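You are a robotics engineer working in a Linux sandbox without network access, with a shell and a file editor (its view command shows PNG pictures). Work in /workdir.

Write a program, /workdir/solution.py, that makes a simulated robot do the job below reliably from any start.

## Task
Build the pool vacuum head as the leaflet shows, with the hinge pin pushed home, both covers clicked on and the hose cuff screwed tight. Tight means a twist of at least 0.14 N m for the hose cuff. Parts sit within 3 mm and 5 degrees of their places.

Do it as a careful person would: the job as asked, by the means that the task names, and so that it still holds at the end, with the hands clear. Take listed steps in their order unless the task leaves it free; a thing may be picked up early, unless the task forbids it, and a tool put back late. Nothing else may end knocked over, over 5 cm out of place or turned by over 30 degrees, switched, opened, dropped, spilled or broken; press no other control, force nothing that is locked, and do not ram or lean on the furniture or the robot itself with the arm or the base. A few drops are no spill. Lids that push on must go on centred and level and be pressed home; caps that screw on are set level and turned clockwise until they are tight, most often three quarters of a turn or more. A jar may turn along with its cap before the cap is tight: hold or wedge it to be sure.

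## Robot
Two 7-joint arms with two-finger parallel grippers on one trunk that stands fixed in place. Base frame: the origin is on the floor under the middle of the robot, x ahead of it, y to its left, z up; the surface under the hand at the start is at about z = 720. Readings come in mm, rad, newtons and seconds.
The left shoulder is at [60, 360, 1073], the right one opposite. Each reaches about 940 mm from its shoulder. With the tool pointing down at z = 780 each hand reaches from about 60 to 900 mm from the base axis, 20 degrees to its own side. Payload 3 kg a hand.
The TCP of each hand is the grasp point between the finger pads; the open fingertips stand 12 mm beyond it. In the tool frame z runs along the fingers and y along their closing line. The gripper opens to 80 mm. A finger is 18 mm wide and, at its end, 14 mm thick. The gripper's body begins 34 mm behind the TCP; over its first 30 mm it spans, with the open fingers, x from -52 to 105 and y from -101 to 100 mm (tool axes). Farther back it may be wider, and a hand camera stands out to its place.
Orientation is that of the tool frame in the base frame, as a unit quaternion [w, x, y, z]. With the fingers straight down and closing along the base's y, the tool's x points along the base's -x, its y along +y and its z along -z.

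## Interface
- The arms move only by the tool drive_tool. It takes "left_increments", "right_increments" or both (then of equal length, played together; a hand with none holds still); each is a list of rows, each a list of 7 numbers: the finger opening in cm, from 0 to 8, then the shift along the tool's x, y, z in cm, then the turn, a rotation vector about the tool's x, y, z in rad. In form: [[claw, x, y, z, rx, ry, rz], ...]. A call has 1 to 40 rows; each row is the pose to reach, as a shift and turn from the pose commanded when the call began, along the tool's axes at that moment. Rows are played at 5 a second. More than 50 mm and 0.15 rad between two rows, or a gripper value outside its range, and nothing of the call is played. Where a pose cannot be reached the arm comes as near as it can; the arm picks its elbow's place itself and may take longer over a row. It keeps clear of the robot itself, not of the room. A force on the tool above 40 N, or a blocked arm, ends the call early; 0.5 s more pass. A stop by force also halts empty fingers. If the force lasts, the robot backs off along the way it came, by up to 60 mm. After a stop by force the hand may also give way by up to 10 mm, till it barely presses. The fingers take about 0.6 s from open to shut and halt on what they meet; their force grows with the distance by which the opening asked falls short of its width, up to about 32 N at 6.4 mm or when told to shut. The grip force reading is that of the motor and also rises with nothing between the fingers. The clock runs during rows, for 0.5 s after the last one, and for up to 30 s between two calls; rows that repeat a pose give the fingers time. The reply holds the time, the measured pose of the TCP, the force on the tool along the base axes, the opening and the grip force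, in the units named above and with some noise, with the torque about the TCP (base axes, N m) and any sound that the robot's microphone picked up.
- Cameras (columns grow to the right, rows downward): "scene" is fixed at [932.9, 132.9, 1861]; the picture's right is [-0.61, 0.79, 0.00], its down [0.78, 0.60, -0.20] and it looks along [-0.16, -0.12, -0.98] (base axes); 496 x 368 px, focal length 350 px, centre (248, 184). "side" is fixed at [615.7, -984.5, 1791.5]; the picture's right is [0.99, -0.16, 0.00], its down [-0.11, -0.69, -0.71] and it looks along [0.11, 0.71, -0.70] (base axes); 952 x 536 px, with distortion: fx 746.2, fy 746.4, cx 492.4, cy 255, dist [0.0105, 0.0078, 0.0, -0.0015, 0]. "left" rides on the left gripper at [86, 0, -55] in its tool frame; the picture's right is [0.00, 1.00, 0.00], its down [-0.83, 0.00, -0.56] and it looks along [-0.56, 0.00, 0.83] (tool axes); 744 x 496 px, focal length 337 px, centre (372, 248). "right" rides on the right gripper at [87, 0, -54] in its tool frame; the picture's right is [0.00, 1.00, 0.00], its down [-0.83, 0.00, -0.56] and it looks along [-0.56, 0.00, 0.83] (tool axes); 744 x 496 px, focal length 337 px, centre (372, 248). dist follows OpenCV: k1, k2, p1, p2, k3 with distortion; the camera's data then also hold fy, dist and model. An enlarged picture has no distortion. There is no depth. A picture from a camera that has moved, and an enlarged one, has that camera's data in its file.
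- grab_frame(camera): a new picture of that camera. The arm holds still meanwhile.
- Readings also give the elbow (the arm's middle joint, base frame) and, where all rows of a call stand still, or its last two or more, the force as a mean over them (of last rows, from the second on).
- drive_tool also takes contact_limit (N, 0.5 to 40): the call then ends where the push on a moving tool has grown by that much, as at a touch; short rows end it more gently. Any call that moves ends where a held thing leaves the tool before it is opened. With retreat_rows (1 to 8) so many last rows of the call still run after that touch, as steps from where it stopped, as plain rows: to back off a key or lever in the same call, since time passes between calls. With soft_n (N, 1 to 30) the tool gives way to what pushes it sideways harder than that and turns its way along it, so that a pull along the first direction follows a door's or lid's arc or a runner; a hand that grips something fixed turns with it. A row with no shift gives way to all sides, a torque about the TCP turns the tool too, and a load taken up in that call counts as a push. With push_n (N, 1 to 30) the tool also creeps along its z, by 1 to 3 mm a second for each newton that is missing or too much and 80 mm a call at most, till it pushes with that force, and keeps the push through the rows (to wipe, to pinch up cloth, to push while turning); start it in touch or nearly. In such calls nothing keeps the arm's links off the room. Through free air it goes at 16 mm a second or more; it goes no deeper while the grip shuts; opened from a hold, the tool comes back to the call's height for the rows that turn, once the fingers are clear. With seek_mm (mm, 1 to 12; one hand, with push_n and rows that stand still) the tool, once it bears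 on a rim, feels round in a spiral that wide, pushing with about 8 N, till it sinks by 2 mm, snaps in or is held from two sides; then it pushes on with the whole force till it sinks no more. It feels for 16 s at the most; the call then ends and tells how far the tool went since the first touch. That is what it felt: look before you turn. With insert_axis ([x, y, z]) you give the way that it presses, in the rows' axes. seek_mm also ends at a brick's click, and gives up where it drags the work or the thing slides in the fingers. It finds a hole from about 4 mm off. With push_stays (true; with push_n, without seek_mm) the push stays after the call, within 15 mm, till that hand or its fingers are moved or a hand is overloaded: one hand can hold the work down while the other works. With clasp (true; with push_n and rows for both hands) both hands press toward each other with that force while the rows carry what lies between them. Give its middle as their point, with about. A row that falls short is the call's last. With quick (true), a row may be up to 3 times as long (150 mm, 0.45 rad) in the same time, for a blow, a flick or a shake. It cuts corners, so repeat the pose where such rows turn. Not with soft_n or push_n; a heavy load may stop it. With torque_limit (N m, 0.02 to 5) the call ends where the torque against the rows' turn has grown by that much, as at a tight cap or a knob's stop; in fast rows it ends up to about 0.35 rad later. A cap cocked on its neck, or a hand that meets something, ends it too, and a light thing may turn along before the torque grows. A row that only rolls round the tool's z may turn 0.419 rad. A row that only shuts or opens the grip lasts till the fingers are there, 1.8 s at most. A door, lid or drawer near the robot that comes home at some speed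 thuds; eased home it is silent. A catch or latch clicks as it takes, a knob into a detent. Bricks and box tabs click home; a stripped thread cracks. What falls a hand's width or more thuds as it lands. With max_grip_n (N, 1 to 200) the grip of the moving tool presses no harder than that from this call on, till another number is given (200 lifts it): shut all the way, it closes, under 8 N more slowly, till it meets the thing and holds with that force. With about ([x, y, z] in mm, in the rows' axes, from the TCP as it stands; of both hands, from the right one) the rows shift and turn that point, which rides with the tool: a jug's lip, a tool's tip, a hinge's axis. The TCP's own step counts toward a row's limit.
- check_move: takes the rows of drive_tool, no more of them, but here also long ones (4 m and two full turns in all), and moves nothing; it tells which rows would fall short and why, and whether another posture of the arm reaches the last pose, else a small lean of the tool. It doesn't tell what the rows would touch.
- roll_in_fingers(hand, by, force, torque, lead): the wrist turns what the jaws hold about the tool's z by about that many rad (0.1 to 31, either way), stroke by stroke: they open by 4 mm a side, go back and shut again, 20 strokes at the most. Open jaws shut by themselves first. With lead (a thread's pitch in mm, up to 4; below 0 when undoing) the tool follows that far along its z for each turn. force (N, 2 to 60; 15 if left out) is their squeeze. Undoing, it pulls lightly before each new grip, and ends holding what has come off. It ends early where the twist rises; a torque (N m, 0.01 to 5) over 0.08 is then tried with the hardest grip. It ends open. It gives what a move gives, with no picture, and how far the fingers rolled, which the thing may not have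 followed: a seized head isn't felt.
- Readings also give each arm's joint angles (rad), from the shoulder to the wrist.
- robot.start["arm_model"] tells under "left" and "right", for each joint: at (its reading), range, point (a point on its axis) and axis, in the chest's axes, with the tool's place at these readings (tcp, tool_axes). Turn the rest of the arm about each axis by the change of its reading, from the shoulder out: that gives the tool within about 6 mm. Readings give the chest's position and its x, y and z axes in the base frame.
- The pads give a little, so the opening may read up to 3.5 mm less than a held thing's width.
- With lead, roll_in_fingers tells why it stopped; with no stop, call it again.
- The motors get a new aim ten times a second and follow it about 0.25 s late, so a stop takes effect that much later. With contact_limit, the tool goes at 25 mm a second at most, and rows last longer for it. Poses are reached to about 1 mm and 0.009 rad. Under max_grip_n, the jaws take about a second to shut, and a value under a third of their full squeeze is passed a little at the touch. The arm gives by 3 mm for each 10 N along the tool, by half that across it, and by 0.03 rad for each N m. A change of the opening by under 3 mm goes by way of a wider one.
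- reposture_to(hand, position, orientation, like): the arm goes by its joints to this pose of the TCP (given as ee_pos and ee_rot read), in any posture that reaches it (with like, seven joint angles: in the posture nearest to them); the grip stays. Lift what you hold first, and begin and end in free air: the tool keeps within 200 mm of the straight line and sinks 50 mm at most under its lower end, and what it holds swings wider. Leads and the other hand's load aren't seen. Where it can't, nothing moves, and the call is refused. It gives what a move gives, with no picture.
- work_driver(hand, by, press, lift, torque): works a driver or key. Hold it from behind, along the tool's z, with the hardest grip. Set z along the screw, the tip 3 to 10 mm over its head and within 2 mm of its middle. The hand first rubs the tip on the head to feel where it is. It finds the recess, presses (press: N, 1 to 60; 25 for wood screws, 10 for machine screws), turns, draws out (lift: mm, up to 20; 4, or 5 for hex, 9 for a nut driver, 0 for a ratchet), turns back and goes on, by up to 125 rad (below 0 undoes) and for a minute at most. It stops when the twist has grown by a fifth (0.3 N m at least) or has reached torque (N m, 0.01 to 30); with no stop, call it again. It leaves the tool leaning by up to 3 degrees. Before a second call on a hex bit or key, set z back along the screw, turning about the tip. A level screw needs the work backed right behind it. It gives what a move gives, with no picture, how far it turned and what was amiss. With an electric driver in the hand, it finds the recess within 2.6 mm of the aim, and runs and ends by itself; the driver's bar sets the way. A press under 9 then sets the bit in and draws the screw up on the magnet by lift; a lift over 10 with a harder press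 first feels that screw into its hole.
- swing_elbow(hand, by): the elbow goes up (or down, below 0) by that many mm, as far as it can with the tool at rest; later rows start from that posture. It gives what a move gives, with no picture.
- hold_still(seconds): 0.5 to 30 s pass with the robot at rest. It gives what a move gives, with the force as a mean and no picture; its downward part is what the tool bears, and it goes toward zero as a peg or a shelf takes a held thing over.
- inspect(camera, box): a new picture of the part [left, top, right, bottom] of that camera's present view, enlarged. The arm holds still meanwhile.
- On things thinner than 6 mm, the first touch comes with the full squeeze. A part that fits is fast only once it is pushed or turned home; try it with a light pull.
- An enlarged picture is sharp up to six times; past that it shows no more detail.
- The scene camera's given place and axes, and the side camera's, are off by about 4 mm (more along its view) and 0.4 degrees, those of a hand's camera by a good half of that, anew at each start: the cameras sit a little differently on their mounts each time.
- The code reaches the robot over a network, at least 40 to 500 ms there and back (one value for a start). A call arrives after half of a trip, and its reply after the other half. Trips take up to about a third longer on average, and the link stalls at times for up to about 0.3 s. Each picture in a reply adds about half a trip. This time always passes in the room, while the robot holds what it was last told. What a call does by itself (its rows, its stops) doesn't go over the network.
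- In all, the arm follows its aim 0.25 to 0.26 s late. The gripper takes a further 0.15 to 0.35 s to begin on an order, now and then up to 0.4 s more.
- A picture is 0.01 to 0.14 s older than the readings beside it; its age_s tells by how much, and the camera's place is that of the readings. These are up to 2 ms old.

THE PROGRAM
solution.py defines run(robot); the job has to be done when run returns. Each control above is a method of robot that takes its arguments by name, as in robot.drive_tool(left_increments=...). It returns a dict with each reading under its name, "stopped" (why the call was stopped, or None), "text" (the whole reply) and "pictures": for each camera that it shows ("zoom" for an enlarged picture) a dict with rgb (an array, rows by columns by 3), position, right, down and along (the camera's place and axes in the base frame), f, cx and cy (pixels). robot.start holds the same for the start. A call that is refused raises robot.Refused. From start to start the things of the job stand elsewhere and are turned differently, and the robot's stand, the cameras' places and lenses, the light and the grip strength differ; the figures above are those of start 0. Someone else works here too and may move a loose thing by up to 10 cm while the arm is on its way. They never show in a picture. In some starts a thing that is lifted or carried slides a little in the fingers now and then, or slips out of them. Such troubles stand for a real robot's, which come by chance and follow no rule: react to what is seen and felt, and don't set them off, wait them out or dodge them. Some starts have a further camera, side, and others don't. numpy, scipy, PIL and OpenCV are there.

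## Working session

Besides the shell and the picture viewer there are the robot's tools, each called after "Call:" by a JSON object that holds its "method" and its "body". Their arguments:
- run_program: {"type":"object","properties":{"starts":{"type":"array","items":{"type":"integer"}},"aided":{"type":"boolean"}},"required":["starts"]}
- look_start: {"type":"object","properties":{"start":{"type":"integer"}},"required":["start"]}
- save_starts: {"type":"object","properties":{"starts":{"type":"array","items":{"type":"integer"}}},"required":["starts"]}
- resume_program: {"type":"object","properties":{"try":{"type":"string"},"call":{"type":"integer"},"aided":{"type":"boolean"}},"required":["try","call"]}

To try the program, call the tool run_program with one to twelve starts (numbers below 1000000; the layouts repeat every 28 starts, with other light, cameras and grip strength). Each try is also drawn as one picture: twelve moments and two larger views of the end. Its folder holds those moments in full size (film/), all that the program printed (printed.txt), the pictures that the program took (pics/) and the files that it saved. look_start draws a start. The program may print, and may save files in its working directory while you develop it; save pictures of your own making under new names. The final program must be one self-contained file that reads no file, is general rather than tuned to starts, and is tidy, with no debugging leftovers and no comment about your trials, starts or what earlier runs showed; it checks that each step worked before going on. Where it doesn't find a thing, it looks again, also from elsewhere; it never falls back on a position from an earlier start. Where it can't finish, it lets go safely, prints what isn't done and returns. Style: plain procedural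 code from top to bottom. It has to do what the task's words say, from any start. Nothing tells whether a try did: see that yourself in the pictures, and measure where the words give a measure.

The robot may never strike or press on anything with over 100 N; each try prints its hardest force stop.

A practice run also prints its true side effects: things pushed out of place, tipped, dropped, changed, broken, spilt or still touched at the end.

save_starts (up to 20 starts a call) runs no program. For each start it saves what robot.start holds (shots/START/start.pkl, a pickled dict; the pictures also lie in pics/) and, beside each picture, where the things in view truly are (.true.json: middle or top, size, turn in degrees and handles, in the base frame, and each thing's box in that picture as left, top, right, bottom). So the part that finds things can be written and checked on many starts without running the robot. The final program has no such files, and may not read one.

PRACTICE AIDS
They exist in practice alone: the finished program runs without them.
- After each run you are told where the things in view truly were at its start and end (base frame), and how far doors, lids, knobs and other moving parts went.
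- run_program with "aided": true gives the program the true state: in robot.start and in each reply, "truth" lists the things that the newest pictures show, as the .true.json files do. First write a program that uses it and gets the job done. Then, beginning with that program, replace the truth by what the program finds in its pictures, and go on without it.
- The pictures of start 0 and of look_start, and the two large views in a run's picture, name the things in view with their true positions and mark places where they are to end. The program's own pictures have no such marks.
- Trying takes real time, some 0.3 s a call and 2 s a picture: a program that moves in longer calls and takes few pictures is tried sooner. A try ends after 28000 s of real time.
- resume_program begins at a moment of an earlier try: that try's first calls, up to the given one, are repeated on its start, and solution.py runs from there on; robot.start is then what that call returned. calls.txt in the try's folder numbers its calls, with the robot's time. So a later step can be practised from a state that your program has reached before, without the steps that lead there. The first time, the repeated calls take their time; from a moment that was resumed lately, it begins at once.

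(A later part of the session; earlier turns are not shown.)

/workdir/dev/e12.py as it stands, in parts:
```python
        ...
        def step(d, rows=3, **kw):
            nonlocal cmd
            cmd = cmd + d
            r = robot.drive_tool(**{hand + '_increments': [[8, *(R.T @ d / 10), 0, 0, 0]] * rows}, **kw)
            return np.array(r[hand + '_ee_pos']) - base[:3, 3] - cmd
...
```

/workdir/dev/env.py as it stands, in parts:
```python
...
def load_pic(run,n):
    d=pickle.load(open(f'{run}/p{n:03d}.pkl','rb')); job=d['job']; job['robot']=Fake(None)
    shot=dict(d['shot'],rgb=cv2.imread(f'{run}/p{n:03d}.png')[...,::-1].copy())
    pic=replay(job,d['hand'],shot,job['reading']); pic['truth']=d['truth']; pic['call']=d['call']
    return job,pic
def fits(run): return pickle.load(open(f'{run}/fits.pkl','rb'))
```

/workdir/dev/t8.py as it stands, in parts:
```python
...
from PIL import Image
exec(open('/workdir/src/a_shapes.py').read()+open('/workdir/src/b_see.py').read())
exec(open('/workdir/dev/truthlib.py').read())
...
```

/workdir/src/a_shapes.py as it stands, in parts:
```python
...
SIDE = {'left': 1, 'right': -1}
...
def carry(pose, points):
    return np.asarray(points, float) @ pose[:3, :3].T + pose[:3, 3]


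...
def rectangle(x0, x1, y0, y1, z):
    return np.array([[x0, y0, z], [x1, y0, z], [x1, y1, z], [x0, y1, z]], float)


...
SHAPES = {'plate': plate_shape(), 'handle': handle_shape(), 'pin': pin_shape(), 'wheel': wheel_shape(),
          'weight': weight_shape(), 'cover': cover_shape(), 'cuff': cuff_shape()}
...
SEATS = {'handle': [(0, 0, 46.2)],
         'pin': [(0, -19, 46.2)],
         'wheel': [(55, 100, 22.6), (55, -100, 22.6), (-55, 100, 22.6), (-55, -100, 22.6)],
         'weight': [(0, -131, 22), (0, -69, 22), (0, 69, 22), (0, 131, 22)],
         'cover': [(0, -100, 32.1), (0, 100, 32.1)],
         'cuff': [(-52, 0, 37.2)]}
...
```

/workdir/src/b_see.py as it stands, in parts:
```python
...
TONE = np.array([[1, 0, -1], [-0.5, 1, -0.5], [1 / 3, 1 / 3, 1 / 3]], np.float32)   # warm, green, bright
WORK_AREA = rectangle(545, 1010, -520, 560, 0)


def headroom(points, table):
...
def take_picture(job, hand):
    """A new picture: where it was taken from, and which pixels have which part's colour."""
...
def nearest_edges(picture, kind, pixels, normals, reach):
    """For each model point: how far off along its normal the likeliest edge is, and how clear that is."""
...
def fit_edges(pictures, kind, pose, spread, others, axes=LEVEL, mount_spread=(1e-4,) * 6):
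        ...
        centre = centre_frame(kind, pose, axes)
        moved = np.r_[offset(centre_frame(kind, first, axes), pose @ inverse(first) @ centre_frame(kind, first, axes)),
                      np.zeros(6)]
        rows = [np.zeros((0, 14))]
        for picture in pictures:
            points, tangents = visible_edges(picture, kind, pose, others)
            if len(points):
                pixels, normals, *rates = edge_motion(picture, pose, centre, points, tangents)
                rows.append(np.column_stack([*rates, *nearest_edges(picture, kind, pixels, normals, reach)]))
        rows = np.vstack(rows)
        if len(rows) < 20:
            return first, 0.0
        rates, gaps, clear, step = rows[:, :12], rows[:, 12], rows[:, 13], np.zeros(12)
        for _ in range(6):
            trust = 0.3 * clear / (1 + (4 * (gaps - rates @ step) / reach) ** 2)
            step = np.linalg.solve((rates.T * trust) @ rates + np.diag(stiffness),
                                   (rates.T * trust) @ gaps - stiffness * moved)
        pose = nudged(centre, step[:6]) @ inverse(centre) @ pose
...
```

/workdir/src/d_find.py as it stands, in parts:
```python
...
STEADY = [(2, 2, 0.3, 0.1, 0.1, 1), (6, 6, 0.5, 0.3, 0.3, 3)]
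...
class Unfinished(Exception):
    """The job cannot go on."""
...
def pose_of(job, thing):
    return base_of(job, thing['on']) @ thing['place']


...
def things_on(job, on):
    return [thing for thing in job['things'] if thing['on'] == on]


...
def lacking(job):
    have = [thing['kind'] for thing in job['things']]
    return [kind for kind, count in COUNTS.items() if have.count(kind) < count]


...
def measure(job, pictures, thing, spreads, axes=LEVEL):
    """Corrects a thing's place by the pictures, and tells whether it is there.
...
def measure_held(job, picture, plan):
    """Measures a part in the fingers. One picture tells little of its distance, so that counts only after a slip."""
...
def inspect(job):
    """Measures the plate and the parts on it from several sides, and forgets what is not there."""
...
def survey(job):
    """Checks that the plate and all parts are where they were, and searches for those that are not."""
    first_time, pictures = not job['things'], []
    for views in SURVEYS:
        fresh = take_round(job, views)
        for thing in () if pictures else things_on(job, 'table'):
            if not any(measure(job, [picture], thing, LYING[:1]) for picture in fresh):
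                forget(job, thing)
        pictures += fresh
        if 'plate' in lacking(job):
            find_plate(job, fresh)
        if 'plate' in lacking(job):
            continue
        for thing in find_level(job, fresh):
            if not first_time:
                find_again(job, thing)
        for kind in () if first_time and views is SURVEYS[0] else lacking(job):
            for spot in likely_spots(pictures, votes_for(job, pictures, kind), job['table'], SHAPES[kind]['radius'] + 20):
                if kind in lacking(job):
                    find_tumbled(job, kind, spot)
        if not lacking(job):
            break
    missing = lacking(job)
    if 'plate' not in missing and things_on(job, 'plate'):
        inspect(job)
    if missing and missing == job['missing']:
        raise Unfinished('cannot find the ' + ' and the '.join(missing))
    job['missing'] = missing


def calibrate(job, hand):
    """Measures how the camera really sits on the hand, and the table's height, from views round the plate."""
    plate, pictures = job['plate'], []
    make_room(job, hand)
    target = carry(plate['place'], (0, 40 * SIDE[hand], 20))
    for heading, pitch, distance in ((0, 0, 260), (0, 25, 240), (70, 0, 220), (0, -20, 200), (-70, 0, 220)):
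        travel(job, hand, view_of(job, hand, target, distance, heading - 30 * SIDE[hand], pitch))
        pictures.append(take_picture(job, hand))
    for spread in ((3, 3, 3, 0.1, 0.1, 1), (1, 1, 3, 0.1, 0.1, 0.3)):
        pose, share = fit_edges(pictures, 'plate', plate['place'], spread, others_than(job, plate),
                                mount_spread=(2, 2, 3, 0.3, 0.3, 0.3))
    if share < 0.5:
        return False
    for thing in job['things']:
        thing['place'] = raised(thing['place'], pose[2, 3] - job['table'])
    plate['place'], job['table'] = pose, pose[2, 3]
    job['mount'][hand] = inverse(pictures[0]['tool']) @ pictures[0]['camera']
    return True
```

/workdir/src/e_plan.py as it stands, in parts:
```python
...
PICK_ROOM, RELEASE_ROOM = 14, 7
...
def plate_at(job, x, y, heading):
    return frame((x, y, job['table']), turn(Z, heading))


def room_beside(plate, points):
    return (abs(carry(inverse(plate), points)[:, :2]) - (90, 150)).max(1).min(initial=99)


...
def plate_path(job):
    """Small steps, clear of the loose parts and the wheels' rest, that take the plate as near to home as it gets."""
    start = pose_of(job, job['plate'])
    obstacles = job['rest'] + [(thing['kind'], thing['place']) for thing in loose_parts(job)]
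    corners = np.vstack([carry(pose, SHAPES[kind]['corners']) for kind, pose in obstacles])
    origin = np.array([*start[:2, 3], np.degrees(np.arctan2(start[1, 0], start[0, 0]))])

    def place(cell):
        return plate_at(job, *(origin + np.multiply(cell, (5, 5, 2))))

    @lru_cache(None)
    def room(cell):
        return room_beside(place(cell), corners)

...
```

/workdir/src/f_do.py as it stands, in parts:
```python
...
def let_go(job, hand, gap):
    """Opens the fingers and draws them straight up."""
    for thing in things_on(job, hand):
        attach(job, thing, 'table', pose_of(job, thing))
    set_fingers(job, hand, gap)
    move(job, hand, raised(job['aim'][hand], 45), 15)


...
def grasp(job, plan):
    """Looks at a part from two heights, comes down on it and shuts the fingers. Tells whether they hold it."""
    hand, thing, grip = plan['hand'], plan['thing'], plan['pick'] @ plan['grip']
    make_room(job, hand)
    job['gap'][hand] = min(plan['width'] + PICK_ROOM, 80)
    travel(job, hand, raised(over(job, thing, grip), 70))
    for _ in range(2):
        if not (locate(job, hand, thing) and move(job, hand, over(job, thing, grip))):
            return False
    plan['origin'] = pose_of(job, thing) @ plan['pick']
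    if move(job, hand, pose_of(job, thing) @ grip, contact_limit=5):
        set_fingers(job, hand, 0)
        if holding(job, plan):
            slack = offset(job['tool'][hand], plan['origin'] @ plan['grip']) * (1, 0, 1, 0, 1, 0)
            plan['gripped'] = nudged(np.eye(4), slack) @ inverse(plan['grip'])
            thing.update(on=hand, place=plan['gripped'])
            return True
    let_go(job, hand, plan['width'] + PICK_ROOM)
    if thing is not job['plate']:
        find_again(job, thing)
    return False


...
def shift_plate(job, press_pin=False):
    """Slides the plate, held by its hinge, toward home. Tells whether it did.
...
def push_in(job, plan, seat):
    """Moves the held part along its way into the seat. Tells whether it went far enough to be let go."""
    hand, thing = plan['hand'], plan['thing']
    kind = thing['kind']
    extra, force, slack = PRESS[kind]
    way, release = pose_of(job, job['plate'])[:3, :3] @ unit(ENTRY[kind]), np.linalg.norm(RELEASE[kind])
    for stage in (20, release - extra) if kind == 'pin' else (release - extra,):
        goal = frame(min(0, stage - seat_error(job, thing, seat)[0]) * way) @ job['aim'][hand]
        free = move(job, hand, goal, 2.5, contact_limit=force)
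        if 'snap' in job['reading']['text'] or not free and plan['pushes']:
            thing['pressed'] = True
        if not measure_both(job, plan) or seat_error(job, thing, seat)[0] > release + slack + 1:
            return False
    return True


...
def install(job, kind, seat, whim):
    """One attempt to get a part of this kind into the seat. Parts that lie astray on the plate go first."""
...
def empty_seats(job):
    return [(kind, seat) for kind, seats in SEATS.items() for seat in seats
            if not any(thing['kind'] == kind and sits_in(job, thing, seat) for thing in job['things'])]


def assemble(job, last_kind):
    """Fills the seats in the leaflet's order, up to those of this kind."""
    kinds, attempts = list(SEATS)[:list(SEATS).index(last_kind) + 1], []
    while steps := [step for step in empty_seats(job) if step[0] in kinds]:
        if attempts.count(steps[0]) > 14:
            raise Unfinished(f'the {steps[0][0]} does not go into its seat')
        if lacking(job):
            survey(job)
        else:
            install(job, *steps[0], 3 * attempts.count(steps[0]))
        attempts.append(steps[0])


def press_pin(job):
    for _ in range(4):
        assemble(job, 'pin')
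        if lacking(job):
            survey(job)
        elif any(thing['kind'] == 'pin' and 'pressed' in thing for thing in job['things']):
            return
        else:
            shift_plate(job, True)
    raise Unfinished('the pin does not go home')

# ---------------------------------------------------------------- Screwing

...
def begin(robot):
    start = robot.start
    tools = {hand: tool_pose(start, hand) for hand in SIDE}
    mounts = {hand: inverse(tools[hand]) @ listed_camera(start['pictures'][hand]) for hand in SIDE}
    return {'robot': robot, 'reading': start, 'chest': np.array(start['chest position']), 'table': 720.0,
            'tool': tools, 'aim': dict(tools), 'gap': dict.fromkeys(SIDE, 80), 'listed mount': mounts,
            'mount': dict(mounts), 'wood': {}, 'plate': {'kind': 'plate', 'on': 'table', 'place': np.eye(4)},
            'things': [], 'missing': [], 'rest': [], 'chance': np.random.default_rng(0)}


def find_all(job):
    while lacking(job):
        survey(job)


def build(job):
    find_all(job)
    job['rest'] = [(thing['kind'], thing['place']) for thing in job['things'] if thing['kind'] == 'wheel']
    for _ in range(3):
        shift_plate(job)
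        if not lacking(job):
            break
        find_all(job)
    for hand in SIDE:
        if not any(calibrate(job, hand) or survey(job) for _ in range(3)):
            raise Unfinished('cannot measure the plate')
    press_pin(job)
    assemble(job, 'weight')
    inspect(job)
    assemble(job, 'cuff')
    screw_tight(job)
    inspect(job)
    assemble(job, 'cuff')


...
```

```bash
cd /workdir && python - <<'E'
p='src/d_find.py'; s=open(p).read()
old=s[s.index("    missing = lacking(job)\n"):s.index("def calibrate")]
s=s.replace(old,'''    if 'plate' not in lacking(job) and things_on(job, 'plate'):
        inspect(job)


def find_all(job):
    for _ in range(3):
        if lacking(job):
            survey(job)
    if lacking(job):
        raise Unfinished('cannot find the ' + ' and the '.join(lacking(job)))


''')
open(p,'w').write(s)
p='src/e_plan.py'; s=open(p).read()
s=s.replace('''def room_beside''','''def stance(pose):
    return np.array([*pose[:2, 3], np.degrees(np.arctan2(pose[1, 0], pose[0, 0]))])


def room_beside''')
s=s.replace("    start = pose_of(job, job['plate'])\n    obstacles","    obstacles")
s=s.replace("origin = np.array([*start[:2, 3], np.degrees(np.arctan2(start[1, 0], start[0, 0]))])","origin = stance(pose_of(job, job['plate']))")
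open(p,'w').write(s)
p='src/f_do.py'; s=open(p).read()
s=s.replace('''    let_go(job, hand, plan['width'] + PICK_ROOM)
    if not measure(job, [take_picture(job, hand)], plate, STEADY):''','''    let_go(job, hand, plan['width'] + PICK_ROOM)
    plate['place'] = plate_at(job, *stance(plate['place']))
    if not measure(job, [take_picture(job, hand)], plate, STEADY):''')
s=s.replace("> -3.2:","> -3:")
s=s.replace(s[s.index("def find_all"):s.index("def build")],"")
s=s.replace("'missing': [], ","")
old=s[s.index("def assemble"):s.index("# ---------------------------------------------------------------- Screwing")]
s=s.replace(old,'''def assemble(job, last_kind):
    """Fills the seats in the leaflet's order, up to those of this kind."""
    kinds, attempts = list(SEATS)[:list(SEATS).index(last_kind) + 1], []
    find_all(job)
    while steps := [step for step in empty_seats(job) if step[0] in kinds]:
        if attempts.count(steps[0]) > 11:
            raise Unfinished(f'the {steps[0][0]} does not go into its seat')
        install(job, *steps[0], 3 * attempts.count(steps[0]))
        attempts.append(steps[0])
        find_all(job)


def press_pin(job):
    for _ in range(5):
        assemble(job, 'pin')
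        if any(thing['kind'] == 'pin' and 'pressed' in thing for thing in job['things']):
            return
        shift_plate(job, True)
    raise Unfinished('the pin does not go home')


''')
s=s.replace('''        if 'snap' in job['reading']['text'] or not free and plan['pushes']:''','''        if kind == 'cover' and ('snap' in job['reading']['text'] or not free and plan['pushes']):''')
open(p,'w').write(s)
E
cat > /tmp/h.py <<'E'
exec(open('/workdir/dev/env.py').read())
np.set_printoptions(precision=1)
_fe=fit_edges; T=[]
def fit_edges(*a,**k):
    r=_fe(*a,**k); T.append(r[1]); return r
for run in sys.argv[2:]:
    last=None; ln=0
    for f in fits(run):
        if f['on'] in SIDE and f['kind'] in sys.argv[1]:
            job,pic=load_pic(run,f['n'][0]); th=things_on(job,f['on'])[0]; m=SHAPES[f['kind']]['middle']
            if f['n'][0]>ln+1: plan={'thing':th,'gripped':th['place']}; g0=th['place']; print('\n',f['n'][0],f['kind'],'gap',job['reading'][f['on']+'_finger_gap'],end=': '); k=0
            ln=f['n'][0]; plan['thing']=th; T.clear(); k+=1
            if k>5: continue
            ok=measure_held(job,pic,plan)
            rot=Rotation.from_matrix(th['place'][:3,:3]@g0[:3,:3].T).as_rotvec(degrees=True)
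            print(carry(th['place'],m)-carry(g0,m),'%.1f'%rot[1],'/'.join('%d'%(100*t) for t in T),end=' | ')
E
python /tmp/h.py weight,cover,pin runs/020_start0 runs/020_start3
```

```text
 24 pin gap 19.7: [0.1 0.5 0.1] 0.0 63/63/57 | [ 0.3  0.4 -0.1] 0.5 61/61/71 | [0.1 0.6 0.1] 0.0 71/71/77 | [ 0.2  0.4 -0.2] 0.1 68/68/80 | 
 60 weight gap 19.4: [ 0.5 -1.2  0.7] 0.1 86 | [ 0.4 -1.1  0.5] -0.1 65/73/73 | [ 0.5 -1.1  0.6] -0.1 66/64/74 | [ 2.1 -1.1 -0.1] -0.6 70/80/89 | 
 67 weight gap 55.5: [ 0.2 -0.8  0.6] 3.1 48/62/87 | [ 0.3 -0.9  0.5] -0.1 74/82/74 | [ 0.3 -0.8  0.5] -0.3 70/82 | [ 0.3 -0.8  0.6] -0.3 67/81 | [ 0.3 -1.1  0.5] -0.1 70/76/69 | 
 86 weight gap 55.3: [-0.1 -0.6  3.3] -0.1 54/80 | [-0.1 -1.2  3.3] -0.1 80 | [-0.2 -1.2  3.2] -0.1 80 | [-0.2 -1.2  3.2] -0.1 77/79/77 | [-0.1 -1.2  3.3] 0.0 81 | 
 94 weight gap 19.4: [ 0.  -1.2  0.1] 0.1 88 | [-0.  -1.1 -0. ] -0.0 77/76/77 | [ 0.  -1.1  0. ] -0.1 88 | 
 102 weight gap 19.7: [-0.1 -1.1 -0. ] 0.2 76/76/65 | [-0.1 -1.3 -0.1] 0.2 85 | [-0.1 -1.3 -0.2] 0.1 81 | [-0.1 -1.3 -0.1] 0.2 80 | [-0.1 -1.3 -0.1] 0.2 87 | 
 114 weight gap 19.8: [ 0.1 -1.2  0.2] 0.2 92 | [ 0.1 -1.2  0.2] 0.1 82 | [ 0.1 -1.3  0.1] 0.1 86 | [ 0.1 -1.3  0.1] 0.1 90 | [ 0.1 -1.2  0.1] 0.1 85 | 
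 130 weight gap 55.7: [ 0.3 -0.8  0.7] 3.2 55/44/88 | [ 0.4 -1.   0.6] -0.2 88 | [ 0.4 -1.   0.6] -0.1 86 | [ 0.5 -1.   0.7] -0.0 87 | 
 137 cover gap 13.1: [ 0.3 -1.3  4.2] -0.2 38/73/72 | [ 0.4 -1.3  4.2] -0.3 72/72/72 | [ 0.4 -1.4  4.2] -0.4 79/79/80 | 
 24 pin gap 19.6: [-0.3  0.5 -0.4] 0.2 69/68/70 | [-0.2  0.7 -0.4] 0.1 61/61/64 | [-0.3  0.5 -0.5] 0.1 61/57/59 | [-0.2  0.4 -0.3] 0.2 60/57/59 | 
 58 weight gap 19.6: [ 0.1 -0.7  0. ] 0.1 75/73/69 | [-0.1 -0.6 -0.4] 0.7 52/57/65 | [-0.2 -0.7 -0.4] 0.4 65/76/83 | 
 64 weight gap 55.6: [ 0.  -0.8 -0. ] 0.1 59/61/67 | [-0.2 -0.7 -0.3] -0.1 65/68/61 | [-0.1 -0.6 -0.2] -0.1 64/69/67 | [-0.  -0.7 -0.2] -0.3 74/83/85 | [-0.2 -0.6 -0.2] -0.2 67/72/71 | 
 81 weight gap 55.8: [ 0.1 -0.8  0.1] 0.2 64/61/66 | [-0.  -0.7 -0.1] -0.1 68/68/66 | [-0.  -0.7 -0.1] -0.1 74/74/71 | [ 0.  -0.7 -0.1] -0.1 76/77/77 | [-0.  -0.7 -0.1] -0.1 72/74/80 | 
 98 weight gap 55.8: [-0.1 -0.9 -0. ] -3.2 51/56/63 | [-0.2 -0.6 -0.3] 2.9 63/66/82 | [-0.1 -0.6 -0.1] -0.1 65/65/68 | [ 0.2 -0.7  0. ] -1.9 60/61/85 | 
 105 weight gap 19.9: [ 0.  -0.6  0. ] 0.1 68/63/75 | [-0.3 -0.6 -0.5] 0.6 60/71/77 | [-0.  -0.5 -0.1] -0.1 66/64/75 | [-0.2 -0.7 -0.5] 1.2 68/67/86 | 
 112 weight gap 19.7: [-0.5 -0.6 -0.8] 1.7 68/69/79 | [-0.4 -0.9 -0.5] 0.1 80 | [-0.4 -0.8 -0.7] 0.1 70/81 | [-0.4 -0.9 -0.5] 0.1 76/72/77 | [-0.4 -0.7 -0.7] 0.1 60/75/78 | 
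 120 cover gap 13.6: [-0.2 -0.7 -0.2] 0.0 68/68/68 | [-0.2 -0.8 -0.2] 0.0 70/70/70 | [-0.2 -0.7 -0.2] -0.0 74/74/73 | 
 126 cover gap 13.6: [-0.2 -0.6 -0.3] 0.3 54/54/48 | [-0.3 -0.7 -0.4] 0.2 58/58/50 | [-0.3 -0.7 -0.4] 0.2 59/58/58 | 
```

```bash
cd /workdir && python - <<'E'
p='src/b_see.py'; s=open(p).read()
old='''                rows.append(np.column_stack([*rates, *nearest_edges(picture, kind, pixels, normals, reach)]))
'''
new='''                grain = max(1, BEVEL * picture['f'] / np.linalg.norm(centre[:3, 3] - picture['camera'][:3, 3]))
                gaps, clear = nearest_edges(picture, kind, pixels, normals, round(reach * grain))
                rows.append(np.c_[np.column_stack([*rates, gaps]) / grain, clear])
'''
assert old in s
s=s.replace(old,new)
s=s.replace("WORK_AREA = rectangle(545, 1010, -520, 560, 0)\n","WORK_AREA = rectangle(545, 1010, -520, 560, 0)\nBEVEL = 0.6   # the parts' edges are rounded, so that even close by they show no more exactly than this\n")
open(p,'w').write(s)
E
python /tmp/h.py weight,cover,pin,wheel,handle,cuff runs/020_start0 runs/020_start3 | cut -c1-230
```

```text
 18 handle gap 25.9: [ 0.   0.7 -0. ] -0.0 87 | [ 0.   0.7 -0. ] -0.1 87 | [ 0.   0.7 -0.1] -0.1 85 | 
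 24 pin gap 19.7: [0.1 0.6 0.1] 0.0 72/74/66 | [0.1 0.5 0.1] -0.0 76/76/83 | [0.1 0.5 0.1] 0.0 85 | [0.1 0.5 0.1] 0.0 90 | 
 34 wheel gap 19.1: [0.2 0.7 2.4] -0.0 71/87 | [0.2 0.7 2.5] 0.0 89 | [0.2 0.7 2.5] 0.0 89 | 
 42 wheel gap 19.3: [-0.1  0.8 -0.1] -0.0 88 | [-0.1  0.8 -0.1] 0.0 92 | [-0.1  0.8 -0.1] -0.0 91 | 
 48 wheel gap 19.6: [-0.   0.6 -0. ] -0.0 92 | [0.  0.6 0. ] 0.0 93 | [-0.   0.7 -0.1] -0.0 97 | 
 54 wheel gap 19.4: [ 0.   0.7 -0. ] -0.0 92 | [0.1 0.6 0.1] 0.0 92 | [ 0.   0.7 -0. ] -0.0 93 | 
 60 weight gap 19.4: [ 0.5 -1.1  0.8] 0.0 73/86 | [ 0.3 -1.1  0.4] -0.0 85 | [ 0.4 -1.1  0.4] -0.0 86 | [ 0.1 -1.   0.1] 0.1 90 | 
 67 weight gap 55.5: [ 0.2 -0.8  0.6] 3.0 54/75/87 | [ 0.3 -0.8  0.5] -0.0 81 | [ 0.2 -0.6  0.6] -1.4 73/83/89 | [ 0.3 -0.7  0.5] -0.1 82 | [ 0.3 -0.9  0.4] -0.0 83 | 
 86 weight gap 55.3: [-0.1 -0.6  3.2] -0.0 55/84 | [-0.1 -1.1  3.2] -0.0 81 | [-0.1 -1.2  3.2] -0.1 84 | [-0.1 -1.1  3.2] -0.0 81 | [-0.  -1.1  3.3] 0.0 85 | 
 94 weight gap 19.4: [ 0.  -1.1  0.1] 0.1 97 | [-0.  -1.1 -0. ] -0.0 97 | [ 0.  -1.1  0. ] -0.1 100 | 
 102 weight gap 19.7: [-0.1 -1.1 -0. ] 0.1 91 | [-0.1 -1.2 -0.1] 0.1 98 | [-0.1 -1.2 -0.2] 0.1 93 | [-0.1 -1.2 -0.1] 0.1 96 | [-0.1 -1.2 -0.1] 0.1 97 | 
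 114 weight gap 19.8: [ 0.1 -1.2  0.2] 0.1 93 | [ 0.1 -1.2  0.1] 0.1 96 | [ 0.1 -1.2  0.1] 0.1 96 | [ 0.1 -1.2  0.1] 0.1 97 | [ 0.1 -1.2  0.1] 0.1 97 | 
 130 weight gap 55.7: [ 0.4 -0.7  0.8] 0.0 67/86 | [ 0.4 -1.   0.6] -0.1 98 | [ 0.4 -1.   0.6] -0.1 89 | [ 0.5 -0.9  0.7] -0.0 90 | 
 137 cover gap 13.1: [ 0.3 -1.3  4.2] -0.2 38/84 | [ 0.4 -1.3  4.2] -0.3 83 | [ 0.3 -1.3  4.2] -0.4 92 | 
 18 handle gap 25.7: [-0.2  0.5 -0.4] 0.3 82 | [-0.2  0.5 -0.4] 0.2 83 | [-0.2  0.5 -0.4] 0.1 83 | 
 24 pin gap 19.6: [-0.3  0.5 -0.4] 0.2 84 | [-0.2  0.7 -0.3] 0.1 78/78/79 | [-0.3  0.5 -0.4] 0.1 73/73/73 | [-0.2  0.4 -0.3] 0.2 74/72/74 | 
 34 wheel gap 19.5: [-0.3  0.5 -0.4] 0.0 90 | [-0.3  0.5 -0.3] 0.0 88 | [-0.2  0.5 -0.3] 0.0 90 | 
 40 wheel gap 19.5: [-0.1  0.5 -0.2] 0.0 89 | [-0.1  0.5 -0.2] -0.0 89 | [-0.1  0.5 -0.2] 0.0 92 | 
 46 wheel gap 19.3: [-0.3  0.6 -0.4] -0.0 87 | [-0.3  0.6 -0.3] 0.0 88 | [-0.3  0.5 -0.4] 0.0 88 | 
 52 wheel gap 19.6: [-0.2  0.5 -0.3] -0.0 85 | [-0.2  0.5 -0.2] 0.0 83 | [-0.2  0.5 -0.3] 0.0 80 | 
 58 weight gap 19.6: [ 0.  -0.7  0. ] 0.1 94 | [-0.1 -0.6 -0.2] 0.1 81 | [-0.1 -0.6 -0.2] 0.1 90 | 
 64 weight gap 55.6: [ 0.  -0.7 -0. ] 0.0 74/74/74 | [-0.1 -0.6 -0.2] -0.1 74/75/82 | [-0.1 -0.7 -0.2] -0.1 79/78/79 | [-0.1 -0.6 -0.2] -0.1 84 | [-0.1 -0.6 -0.2] -0.1 80 | 
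 81 weight gap 55.8: [ 0.1 -0.8  0.1] 0.1 71/72/73 | [-0.  -0.7 -0.1] -0.1 75/75/72 | [-0.  -0.7 -0.1] -0.1 79/78/74 | [ 0.  -0.7 -0. ] -0.0 87 | [-0.  -0.7 -0.1] -0.1 81 | 
 98 weight gap 55.8: [ 0.1 -0.7 -0.1] -2.4 62/64/73 | [-0.1 -0.6 -0.1] -0.0 77/77/80 | [-0.  -0.6 -0.1] -0.1 75/76/78 | [ 0.  -0.6 -0. ] -0.0 84 | 
 105 weight gap 19.9: [ 0.  -0.6 -0. ] 0.0 98 | [-0.  -0.5 -0.1] -0.1 80 | [-0.  -0.5 -0.1] -0.1 83 | [-0.  -0.6 -0.1] -0.1 94 | 
 112 weight gap 19.7: [-0.3 -0.6 -0.4] 0.1 90 | [-0.3 -0.7 -0.4] 0.1 92 | [-0.3 -0.7 -0.5] -0.0 94 | [-0.3 -0.7 -0.4] 0.1 92 | [-0.3 -0.6 -0.4] 0.0 93 | 
 120 cover gap 13.6: [-0.2 -0.7 -0.2] 0.0 79/79/80 | [-0.2 -0.7 -0.2] 0.0 80 | [-0.2 -0.6 -0.2] 0.0 85 | 
 126 cover gap 13.6: [-0.3 -0.5 -0.3] 0.3 66/67/58 | [-0.3 -0.6 -0.4] 0.3 69/69/60 | [-0.3 -0.5 -0.4] 0.3 71/73/71 | 
 132 cuff gap 37.0: [-0.2  0.5 -0.3] 0.2 90 | [-0.2  0.5 -0.3] 0.1 91 | [-0.2  0.5 -0.3] 0.2 89 | 
```

```bash
cd /workdir && ls src dev && wc -l src/*.py && cat dev/mk.sh && cat src/a_*.py
```

```text
dev:
b0.png
base.py
cad.py
collect1.py
e1.py
e10.py
e11.py
e12.py
e13.py
e2.py
e3.py
e4.py
e5.py
e6.py
e7.py
e8.py
e9.py
ehead.py
env.py
fitlib.py
geo.py
h0.png
h1.png
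h2.png
h3.png
k0.png
k1.png
k2.png
k3.png
lib.py
mk.sh
o0.png
o1.png
o2.png
o3.png
o4.png
o5.png
o6.png
o7.png
o8.png
o9.png
pc.png
plan_all.py
sheet.py
show.py
t1.py
t2.py
t3.py
t4.py
t5.py
t6.py
t7.py
t8.py
truthlib.py
v0.png
v1.png
v2.png
v3.png
v4.png
v5.png
v6.png
v7.png
v8.png
v9.png
w0.png
w1.png
w2.png
wrap.py

src:
a_shapes.py
b_see.py
c_move.py
d_find.py
e_plan.py
f_do.py
  315 src/a_shapes.py
  327 src/b_see.py
  126 src/c_move.py
  253 src/d_find.py
  143 src/e_plan.py
  353 src/f_do.py
 1517 total
cd /workdir; cat src/[a-y]_*.py dev/wrap.py > solution.py; python -c "import ast;ast.parse(open('solution.py').read())"
"""Builds the pool vacuum head as its leaflet shows.

Lengths are in mm and angles in degrees. A pose is a 4 x 4 matrix, in the base frame unless said otherwise.
Parts are found by their colour and outline, and measured by fitting their edges to the hand cameras' pictures.
"""
from bisect import insort
from functools import lru_cache
from itertools import product

import cv2
import numpy as np
from scipy.ndimage import gaussian_filter1d
from scipy.spatial import ConvexHull
from scipy.spatial.transform import Rotation

X, Y, Z = np.eye(3)
LEVEL = np.eye(3)
DOWN = np.diag([-1.0, 1.0, -1.0])
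SIDE = {'left': 1, 'right': -1}


# ---------------------------------------------------------------- Frames

def turn(axis, degrees=1):
    return Rotation.from_rotvec(np.asarray(axis, float) * np.radians(degrees)).as_matrix()


def frame(position=(0, 0, 0), rotation=LEVEL):
    pose = np.eye(4)
    pose[:3, :3], pose[:3, 3] = rotation, position
    return pose


def spin(axis, degrees):
    return frame(rotation=turn(axis, degrees))


def raised(pose, height):
    return frame(height * Z) @ pose


def carry(pose, points):
    return np.asarray(points, float) @ pose[:3, :3].T + pose[:3, 3]


def inverse(pose):
    return frame(-pose[:3, :3].T @ pose[:3, 3], pose[:3, :3].T)


def unit(vectors):
    return vectors / (np.linalg.norm(vectors, axis=-1, keepdims=True) + 1e-12)


def offset(start, end):
    """The shift and the rotation vector that lead from one pose to another, along the axes of the first."""
    step = inverse(start) @ end
    return np.r_[step[:3, 3], Rotation.from_matrix(step[:3, :3]).as_rotvec(degrees=True)]


def nudged(pose, step):
    return pose @ frame(step[:3], turn(step[3:]))


def apart(start, end):
    """The distance and the angle between two poses."""
    return np.linalg.norm(offset(start, end).reshape(2, 3), axis=1)


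# ---------------------------------------------------------------- Shapes: convex pieces, and points along their edges

def new_shape(spacing):
    return {'spacing': spacing, 'points': [], 'tangents': [], 'cones': [], 'hulls': []}


def add_line(shape, a, b):
    count = max(1, round(np.linalg.norm(b - a) / shape['spacing']))
    shape['points'] += list(a + np.outer((np.arange(count) + 0.5) / count, b - a))
    shape['tangents'] += [unit(b - a)] * count


def add_loop(shape, corners):
    for a, b in zip(corners, np.roll(corners, 1, 0)):
        add_line(shape, a, b)


def spokes(axis, count):
    first = unit(np.cross(axis, Z if abs(axis[2]) < 0.9 else X))
    angles = np.arange(count) * 2 * np.pi / count
    return np.outer(np.cos(angles), first) + np.outer(np.sin(angles), np.cross(axis, first))


def add_ring(shape, centre, axis, radius):
    out = spokes(axis, max(8, round(2 * np.pi * radius / shape['spacing'])))
    shape['points'] += list(np.asarray(centre) + radius * out)
    shape['tangents'] += list(np.cross(axis, out))


def add_prism(shape, corners, lift, edges=True):
    corners = np.asarray(corners, float)
    shape['hulls'].append(np.vstack([corners, corners + lift]))
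    if edges:
        add_loop(shape, corners)
        add_loop(shape, corners + lift)
        for corner in corners:
            add_line(shape, corner, corner + lift)


def rectangle(x0, x1, y0, y1, z):
    return np.array([[x0, y0, z], [x1, y0, z], [x1, y1, z], [x0, y1, z]], float)


def add_box(shape, x0, x1, y0, y1, z0, z1, edges=True):
    add_prism(shape, rectangle(x0, x1, y0, y1, z0), (z1 - z0) * Z, edges)


def add_lathe(shape, origin, axis, profile):
    """A round piece; the profile lists (distance along the axis, radius)."""
    for along, radius in profile:
        add_ring(shape, origin + along * axis, axis, radius)
    for (t0, r0), (t1, r1) in zip(profile, profile[1:]):
        if t1 > t0:
            a, b, out = origin + t0 * axis, origin + t1 * axis, spokes(axis, 16)
            shape['cones'].append((a, b, r0, r1))
            shape['hulls'].append(np.vstack([a + r0 * out, b + r1 * out]))


def add_sheet(shape, half_x, half_y, corner, z0, z1, windows):
    """A flat piece with round corners and a grid of windows (x0, x1, y0, y1)."""
    quarter = [(half_x - corner + corner * np.cos(a), half_y - corner + corner * np.sin(a))
               for a in np.linspace(0, np.pi / 2, 5)]
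    half = quarter + [(-x, y) for x, y in quarter[::-1]]
    rim = half + [(-x, -y) for x, y in half]
    for z in (z0, z1):
        add_loop(shape, np.array([(x, y, z) for x, y in rim]))
        for window in windows:
            add_loop(shape, rectangle(*window, z))
    xs = [-half_x, *sorted({x for window in windows for x in window[:2]}), half_x]
    ys = [-half_y, *sorted({y for window in windows for y in window[2:]}), half_y]
    for y0, y1 in zip(ys[::2], ys[1::2]):
        corners = [(x, y) for x, y in rim if y0 - 0.01 < y < y1 + 0.01]
        corners += [(x, y) for x in (-half_x, half_x) for y in (y0, y1) if abs(y) < half_y]
        add_prism(shape, [(x, y, z0) for x, y in corners], (z1 - z0) * Z, False)
    for (y0, y1), (x0, x1) in product(zip(ys[1::2], ys[2::2]), zip(xs[::2], xs[1::2])):
        add_box(shape, x0, x1, y0, y1, z0, z1, False)


def finish(shape):
    """Adds the pieces' bounding planes, their corners and a skin of points on their faces."""
    chance = np.random.default_rng(0)
    hulls = [ConvexHull(corners) for corners in shape['hulls']]
    triangles = np.vstack([hull.points[hull.simplices] for hull in hulls])
    areas = np.linalg.norm(np.cross(triangles[:, 1] - triangles[:, 0], triangles[:, 2] - triangles[:, 0]), axis=1) / 2
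    chosen = triangles[chance.choice(len(areas), int(areas.sum() / (2 * shape['spacing']) ** 2), p=areas / areas.sum())]
    shape['skin'] = np.einsum('nk,nkj->nj', chance.dirichlet((1, 1, 1), len(chosen)), chosen)
    shape['planes'] = [np.unique(hull.equations.round(4), axis=0) for hull in hulls]
    shape['points'], shape['tangents'] = np.array(shape['points']), np.array(shape['tangents'])
    shape['corners'] = np.vstack(shape['hulls'])
    shape['middle'] = (shape['corners'].min(0) + shape['corners'].max(0)) / 2
    shape['radius'] = np.linalg.norm(shape['corners'] - shape['middle'], axis=1).max()
    return shape


def plate_shape():
    """The origin is on the table under the middle; x runs from the port to the handle's rest."""
    shape, top = new_shape(3), 14.1
    slots = list(product((-55, 55), (-100, 100)))
    add_sheet(shape, 90, 150, 14, 9.3, top, [(x - 23.6, x + 23.6, y - 11.3, y + 11.3) for x, y in slots])
    prong = [(4.6, top), (17.75, top), (12, 31.9), (6.25, 31.9), (4.6, 28.8)]
    for (x, y), side in product(slots, (-1, 1)):
        add_box(shape, x - 4.6, x + 4.6, y + side * 11.3, y + side * 18, top, 18.5)
        for end in (-1, 1):
            add_prism(shape, [(x + end * along, y + side * 11.3, z) for along, z in prong], side * 6.7 * Y)
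    for y in (-131, -69, 69, 131):
        for side in (-1, 1):
            add_box(shape, -31.7, 31.7, y + side * 11, y + side * 13.65, top, 19.9, False)
            add_box(shape, side * 29, side * 31.7, y - 13.65, y + 13.65, top, 19.9, False)
        for z, (half_x, half_y) in product((top, 19.9), ((29, 11), (31.7, 13.65))):
            add_loop(shape, rectangle(-half_x, half_x, y - half_y, y + half_y, z))
    for peg in ((-60, -67, 0), (60, -133, 0), (60, 67, 0), (-60, 133, 0)):
        add_lathe(shape, peg, Z, [(top, 6.45), (32.1, 6.45), (32.1, 3.95), (41, 3.95), (44.9, 2.2)])
    add_lathe(shape, (-52, 0, 0), Z, [(top, 21), (29.7, 21), (29.7, 17.76), (41.2, 17.76), (41.2, 14.5)])
    add_lathe(shape, (0, 0, 46.2), Y, [(-18.5, 4.5), (-18.5, 12), (-11, 12)])
    add_lathe(shape, (0, 0, 46.2), Y, [(11, 12), (21.7, 12)])
    for side in (-1, 1):
        add_box(shape, -11.8, 11.8, side * 11, side * 18.5, top, 44, False)
        add_box(shape, 78.4, 87.7, side * 14.7, side * 19.3, top, 43.9)
    add_box(shape, -14.3, 11.7, -11, 11, top, 34.9)
    add_box(shape, -14.3, -12, -11, 11, 34.9, 41, False)
    add_box(shape, 78.4, 87.7, -14.7, 14.7, top, 32.3)
    return finish(shape)


def handle_shape():
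    """The origin is the middle of the eye; x runs along the tube and y through the eye."""
    shape = new_shape(2)
    add_lathe(shape, (0, 0, 0), Y, [(-10, 6.2), (-10, 11), (10, 11), (10, 6.2)])
    add_box(shape, 7, 34, -10, 10, -6.5, 6.5)
    add_lathe(shape, (0, 0, 0), X, [(28, 9), (40, 13.5), (103, 13.5), (128, 13.5)])
    return finish(shape)


def pin_shape():
    """The origin is where the head meets the shaft, which runs along y."""
    shape = new_shape(1.5)
    add_lathe(shape, (0, 0, 0), Y, [(-24, 9.2), (-22.3, 10.4), (0, 10.4), (0, 3.9), (32, 3.9), (35, 2.3)])
    return finish(shape)


def wheel_shape():
    shape = new_shape(2)
    half = [(8, 22), (10, 20), (10, 16), (10, 4), (19, 4)]
    add_lathe(shape, (0, 0, 0), Y, [(-along, radius) for along, radius in half[::-1]] + half)
    return finish(shape)


def weight_shape():
    shape = new_shape(2)
    add_box(shape, -27.8, 27.8, -9.8, 9.8, -7.8, 7.8)
    return finish(shape)


def cover_shape():
    """The origin is the middle of the underside."""
    shape = new_shape(3)
    add_sheet(shape, 86, 46, 9.5, 0, 4, [(x - 22.5, x + 22.5, -11.6, 11.6) for x in (-55, 55)])
    for end in (-1, 1):
        add_ring(shape, (end * 60, -end * 33, 4), Z, 4.7)
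    add_box(shape, -21.5, 21.5, -7, 7, 4, 21)
    return finish(shape)


def cuff_shape():
    """The origin is the middle of the nut's mouth."""
    shape = new_shape(2)
    add_lathe(shape, (0, 0, 0), Z, [(0, 23), (17.5, 23), (17.5, 19), (45, 19.3), (56, 19), (56, 15.45)])
    return finish(shape)


@lru_cache
def hand_shape(gap):
    """The gripper in its tool frame: fingers, body, the box on its back, camera and wrist."""
    shape = new_shape(20)
    for side in (-1, 1):
        add_box(shape, -9, 9, side * gap / 2, side * (gap / 2 + 14), -10, 12)
        root = [(6, -8), (14, -4), (28, -27), (28, -40), (12, -40)]
        add_prism(shape, [(-10.5, side * (gap / 2 + out), z) for out, z in root], 21 * X)
    add_box(shape, -24, 24, -101, 101, -105, -35)
    add_box(shape, -53, -24, -19, 19, -105, -48)
    add_prism(shape, [(24, -15, -90), (96, -15, -45), (107, -15, -67), (24, -15, -110)], 30 * Y)
    add_box(shape, -50, 50, -90, 90, -240, -105)
    return finish(shape)


SHAPES = {'plate': plate_shape(), 'handle': handle_shape(), 'pin': pin_shape(), 'wheel': wheel_shape(),
          'weight': weight_shape(), 'cover': cover_shape(), 'cuff': cuff_shape()}


# ---------------------------------------------------------------- What the leaflet and the parts' shapes tell

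def grips(point, width, depths, pitches, stances=(LEVEL,), cost=0.0):
    """Ways to hold a part: (cost, tool pose in the part's frame, width between the pads)."""
    return [(cost + k / 2, frame(point, stance @ turn(Y, -pitch) @ DOWN) @ frame((0, 0, -depth)), width)
            for k, depth in enumerate(depths) for pitch in pitches for stance in stances]


def twins(*turns):
    """The turns that leave a part looking the same, from (axis, number of steps round it)."""
    found = np.eye(4)[None]
    for axis, count in turns:
        found = np.array([spin(axis, 360 * k / count) @ twin for k in range(count) for twin in found])
    return found


# The seats on the plate, in the leaflet's order.
SEATS = {'handle': [(0, 0, 46.2)],
         'pin': [(0, -19, 46.2)],
         'wheel': [(55, 100, 22.6), (55, -100, 22.6), (-55, 100, 22.6), (-55, -100, 22.6)],
         'weight': [(0, -131, 22), (0, -69, 22), (0, 69, 22), (0, 131, 22)],
         'cover': [(0, -100, 32.1), (0, 100, 32.1)],
         'cuff': [(-52, 0, 37.2)]}
# From its seat: where a part starts its way in, and where it is let go.
ENTRY = {'handle': 26 * Z, 'pin': -40 * Y, 'wheel': 33 * Z, 'weight': 9 * Z, 'cover': 16 * Z, 'cuff': 8 * Z}
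RELEASE = {'handle': 0 * Z, 'pin': 0 * Y, 'wheel': 5.5 * Z, 'weight': 2.5 * Z, 'cover': 0 * Z, 'cuff': 0 * Z}
# Going in: how far past that place the hand aims, the force that stops it, and how far short the seat holds the part.
PRESS = {'handle': (1, 4, 2), 'pin': (1, 5, 22), 'wheel': (0, 4, 3), 'weight': (0, 4, 1.8), 'cover': (5, 10, 7),
         'cuff': (2, 4, 1.8)}
TWINS = {'plate': twins(), 'handle': twins(), 'pin': twins((Y, 90)), 'wheel': twins((Y, 45), (Z, 2)),
         'weight': twins((X, 2), (Z, 2)), 'cover': twins((Z, 2)), 'cuff': twins((Z, 24))}
AXES = {'pin': Y, 'wheel': Y, 'cuff': Z}
GRIPS = {'plate': grips((0, 1.6, 46.2), 40.4, (3,), range(-40, 41, 10), [LEVEL, turn(Z, 180)]),
         'pinned plate': grips((0, -10.6, 46.2), 64.8, (3, 7), range(-40, 41, 10), [LEVEL, turn(Z, 180)]),
         'handle': grips((57, 0, 0), 27, (4.5, 7), range(-40, 41, 10),
                         [turn(X, roll) @ turn(Z, flip) for roll in range(0, 360, 6) for flip in (0, 180)]),
         'pin': grips((0, -12, 0), 20.6, (5, 7, 9), range(-80, 81, 10), [turn(Z, 90)])
         + grips((0, -12, 0), 20.6, (5, 7, 9), range(-80, 81, 10), [turn(Z, -90)], cost=4),
         'wheel': grips((0, 0, 0), 20, (19,), (0,))
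         + grips((0, 0, 0), 44, (0, 7), range(-80, 81, 10), [turn(Z, 90)], cost=30),
         'weight': grips((0, 0, 0), 20, (11,), range(-40, 41, 5))
         + grips((0, 0, 0), 56, (11, 5), range(-90, 90, 5), [turn(Z, 90)], cost=3),
         'cover': grips((0, 0, 20.5), 14, (0,), range(-50, 51, 5))
         + grips((-12, 0, 20.5), 14, (0,), range(-50, 51, 5), [LEVEL, turn(Z, 180)], cost=2),
         'cuff': grips((0, 0, 43), 38, (0,), range(-60, 61, 10))
         + grips((0, 0, 30), 38, (0,), [*range(-130, -30, 10), *range(40, 131, 10)], cost=5)}
# Further ways to hold a part, good only for setting it aside.
SPARE_GRIPS = {'handle': grips((100, 0, 0), 27, (4.5, 8), range(-40, 41, 20),
                               [turn(X, roll) @ turn(Z, flip) for roll in range(0, 360, 10) for flip in (0, 180)]),
               'pin': [grip for along in (14, 28) for side in (90, -90)
                       for grip in grips((0, along, 0), 8, (5, 9), range(-90, 91, 15), [turn(Z, side)], cost=5)],
               'wheel': grips((0, 0, 0), 20, (19, 24), (0,)),
               'weight': [grip for along in (-18, 0, 18) for width, roll in ((20, 0), (16, 90))
                          for grip in grips((along, 0, 0), width, (11, 14), range(-90, 90, 10), [turn(X, roll)])],
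               'cover': [],
               'cuff': grips((0, 0, 9), 46, (0, 6), range(-180, 180, 15))}
# The turn on the table after which a part looks the same.
PERIODS = {'plate': 360, 'handle': 360, 'pin': 360, 'wheel': 180, 'weight': 180, 'cover': 180, 'cuff': 1}
```

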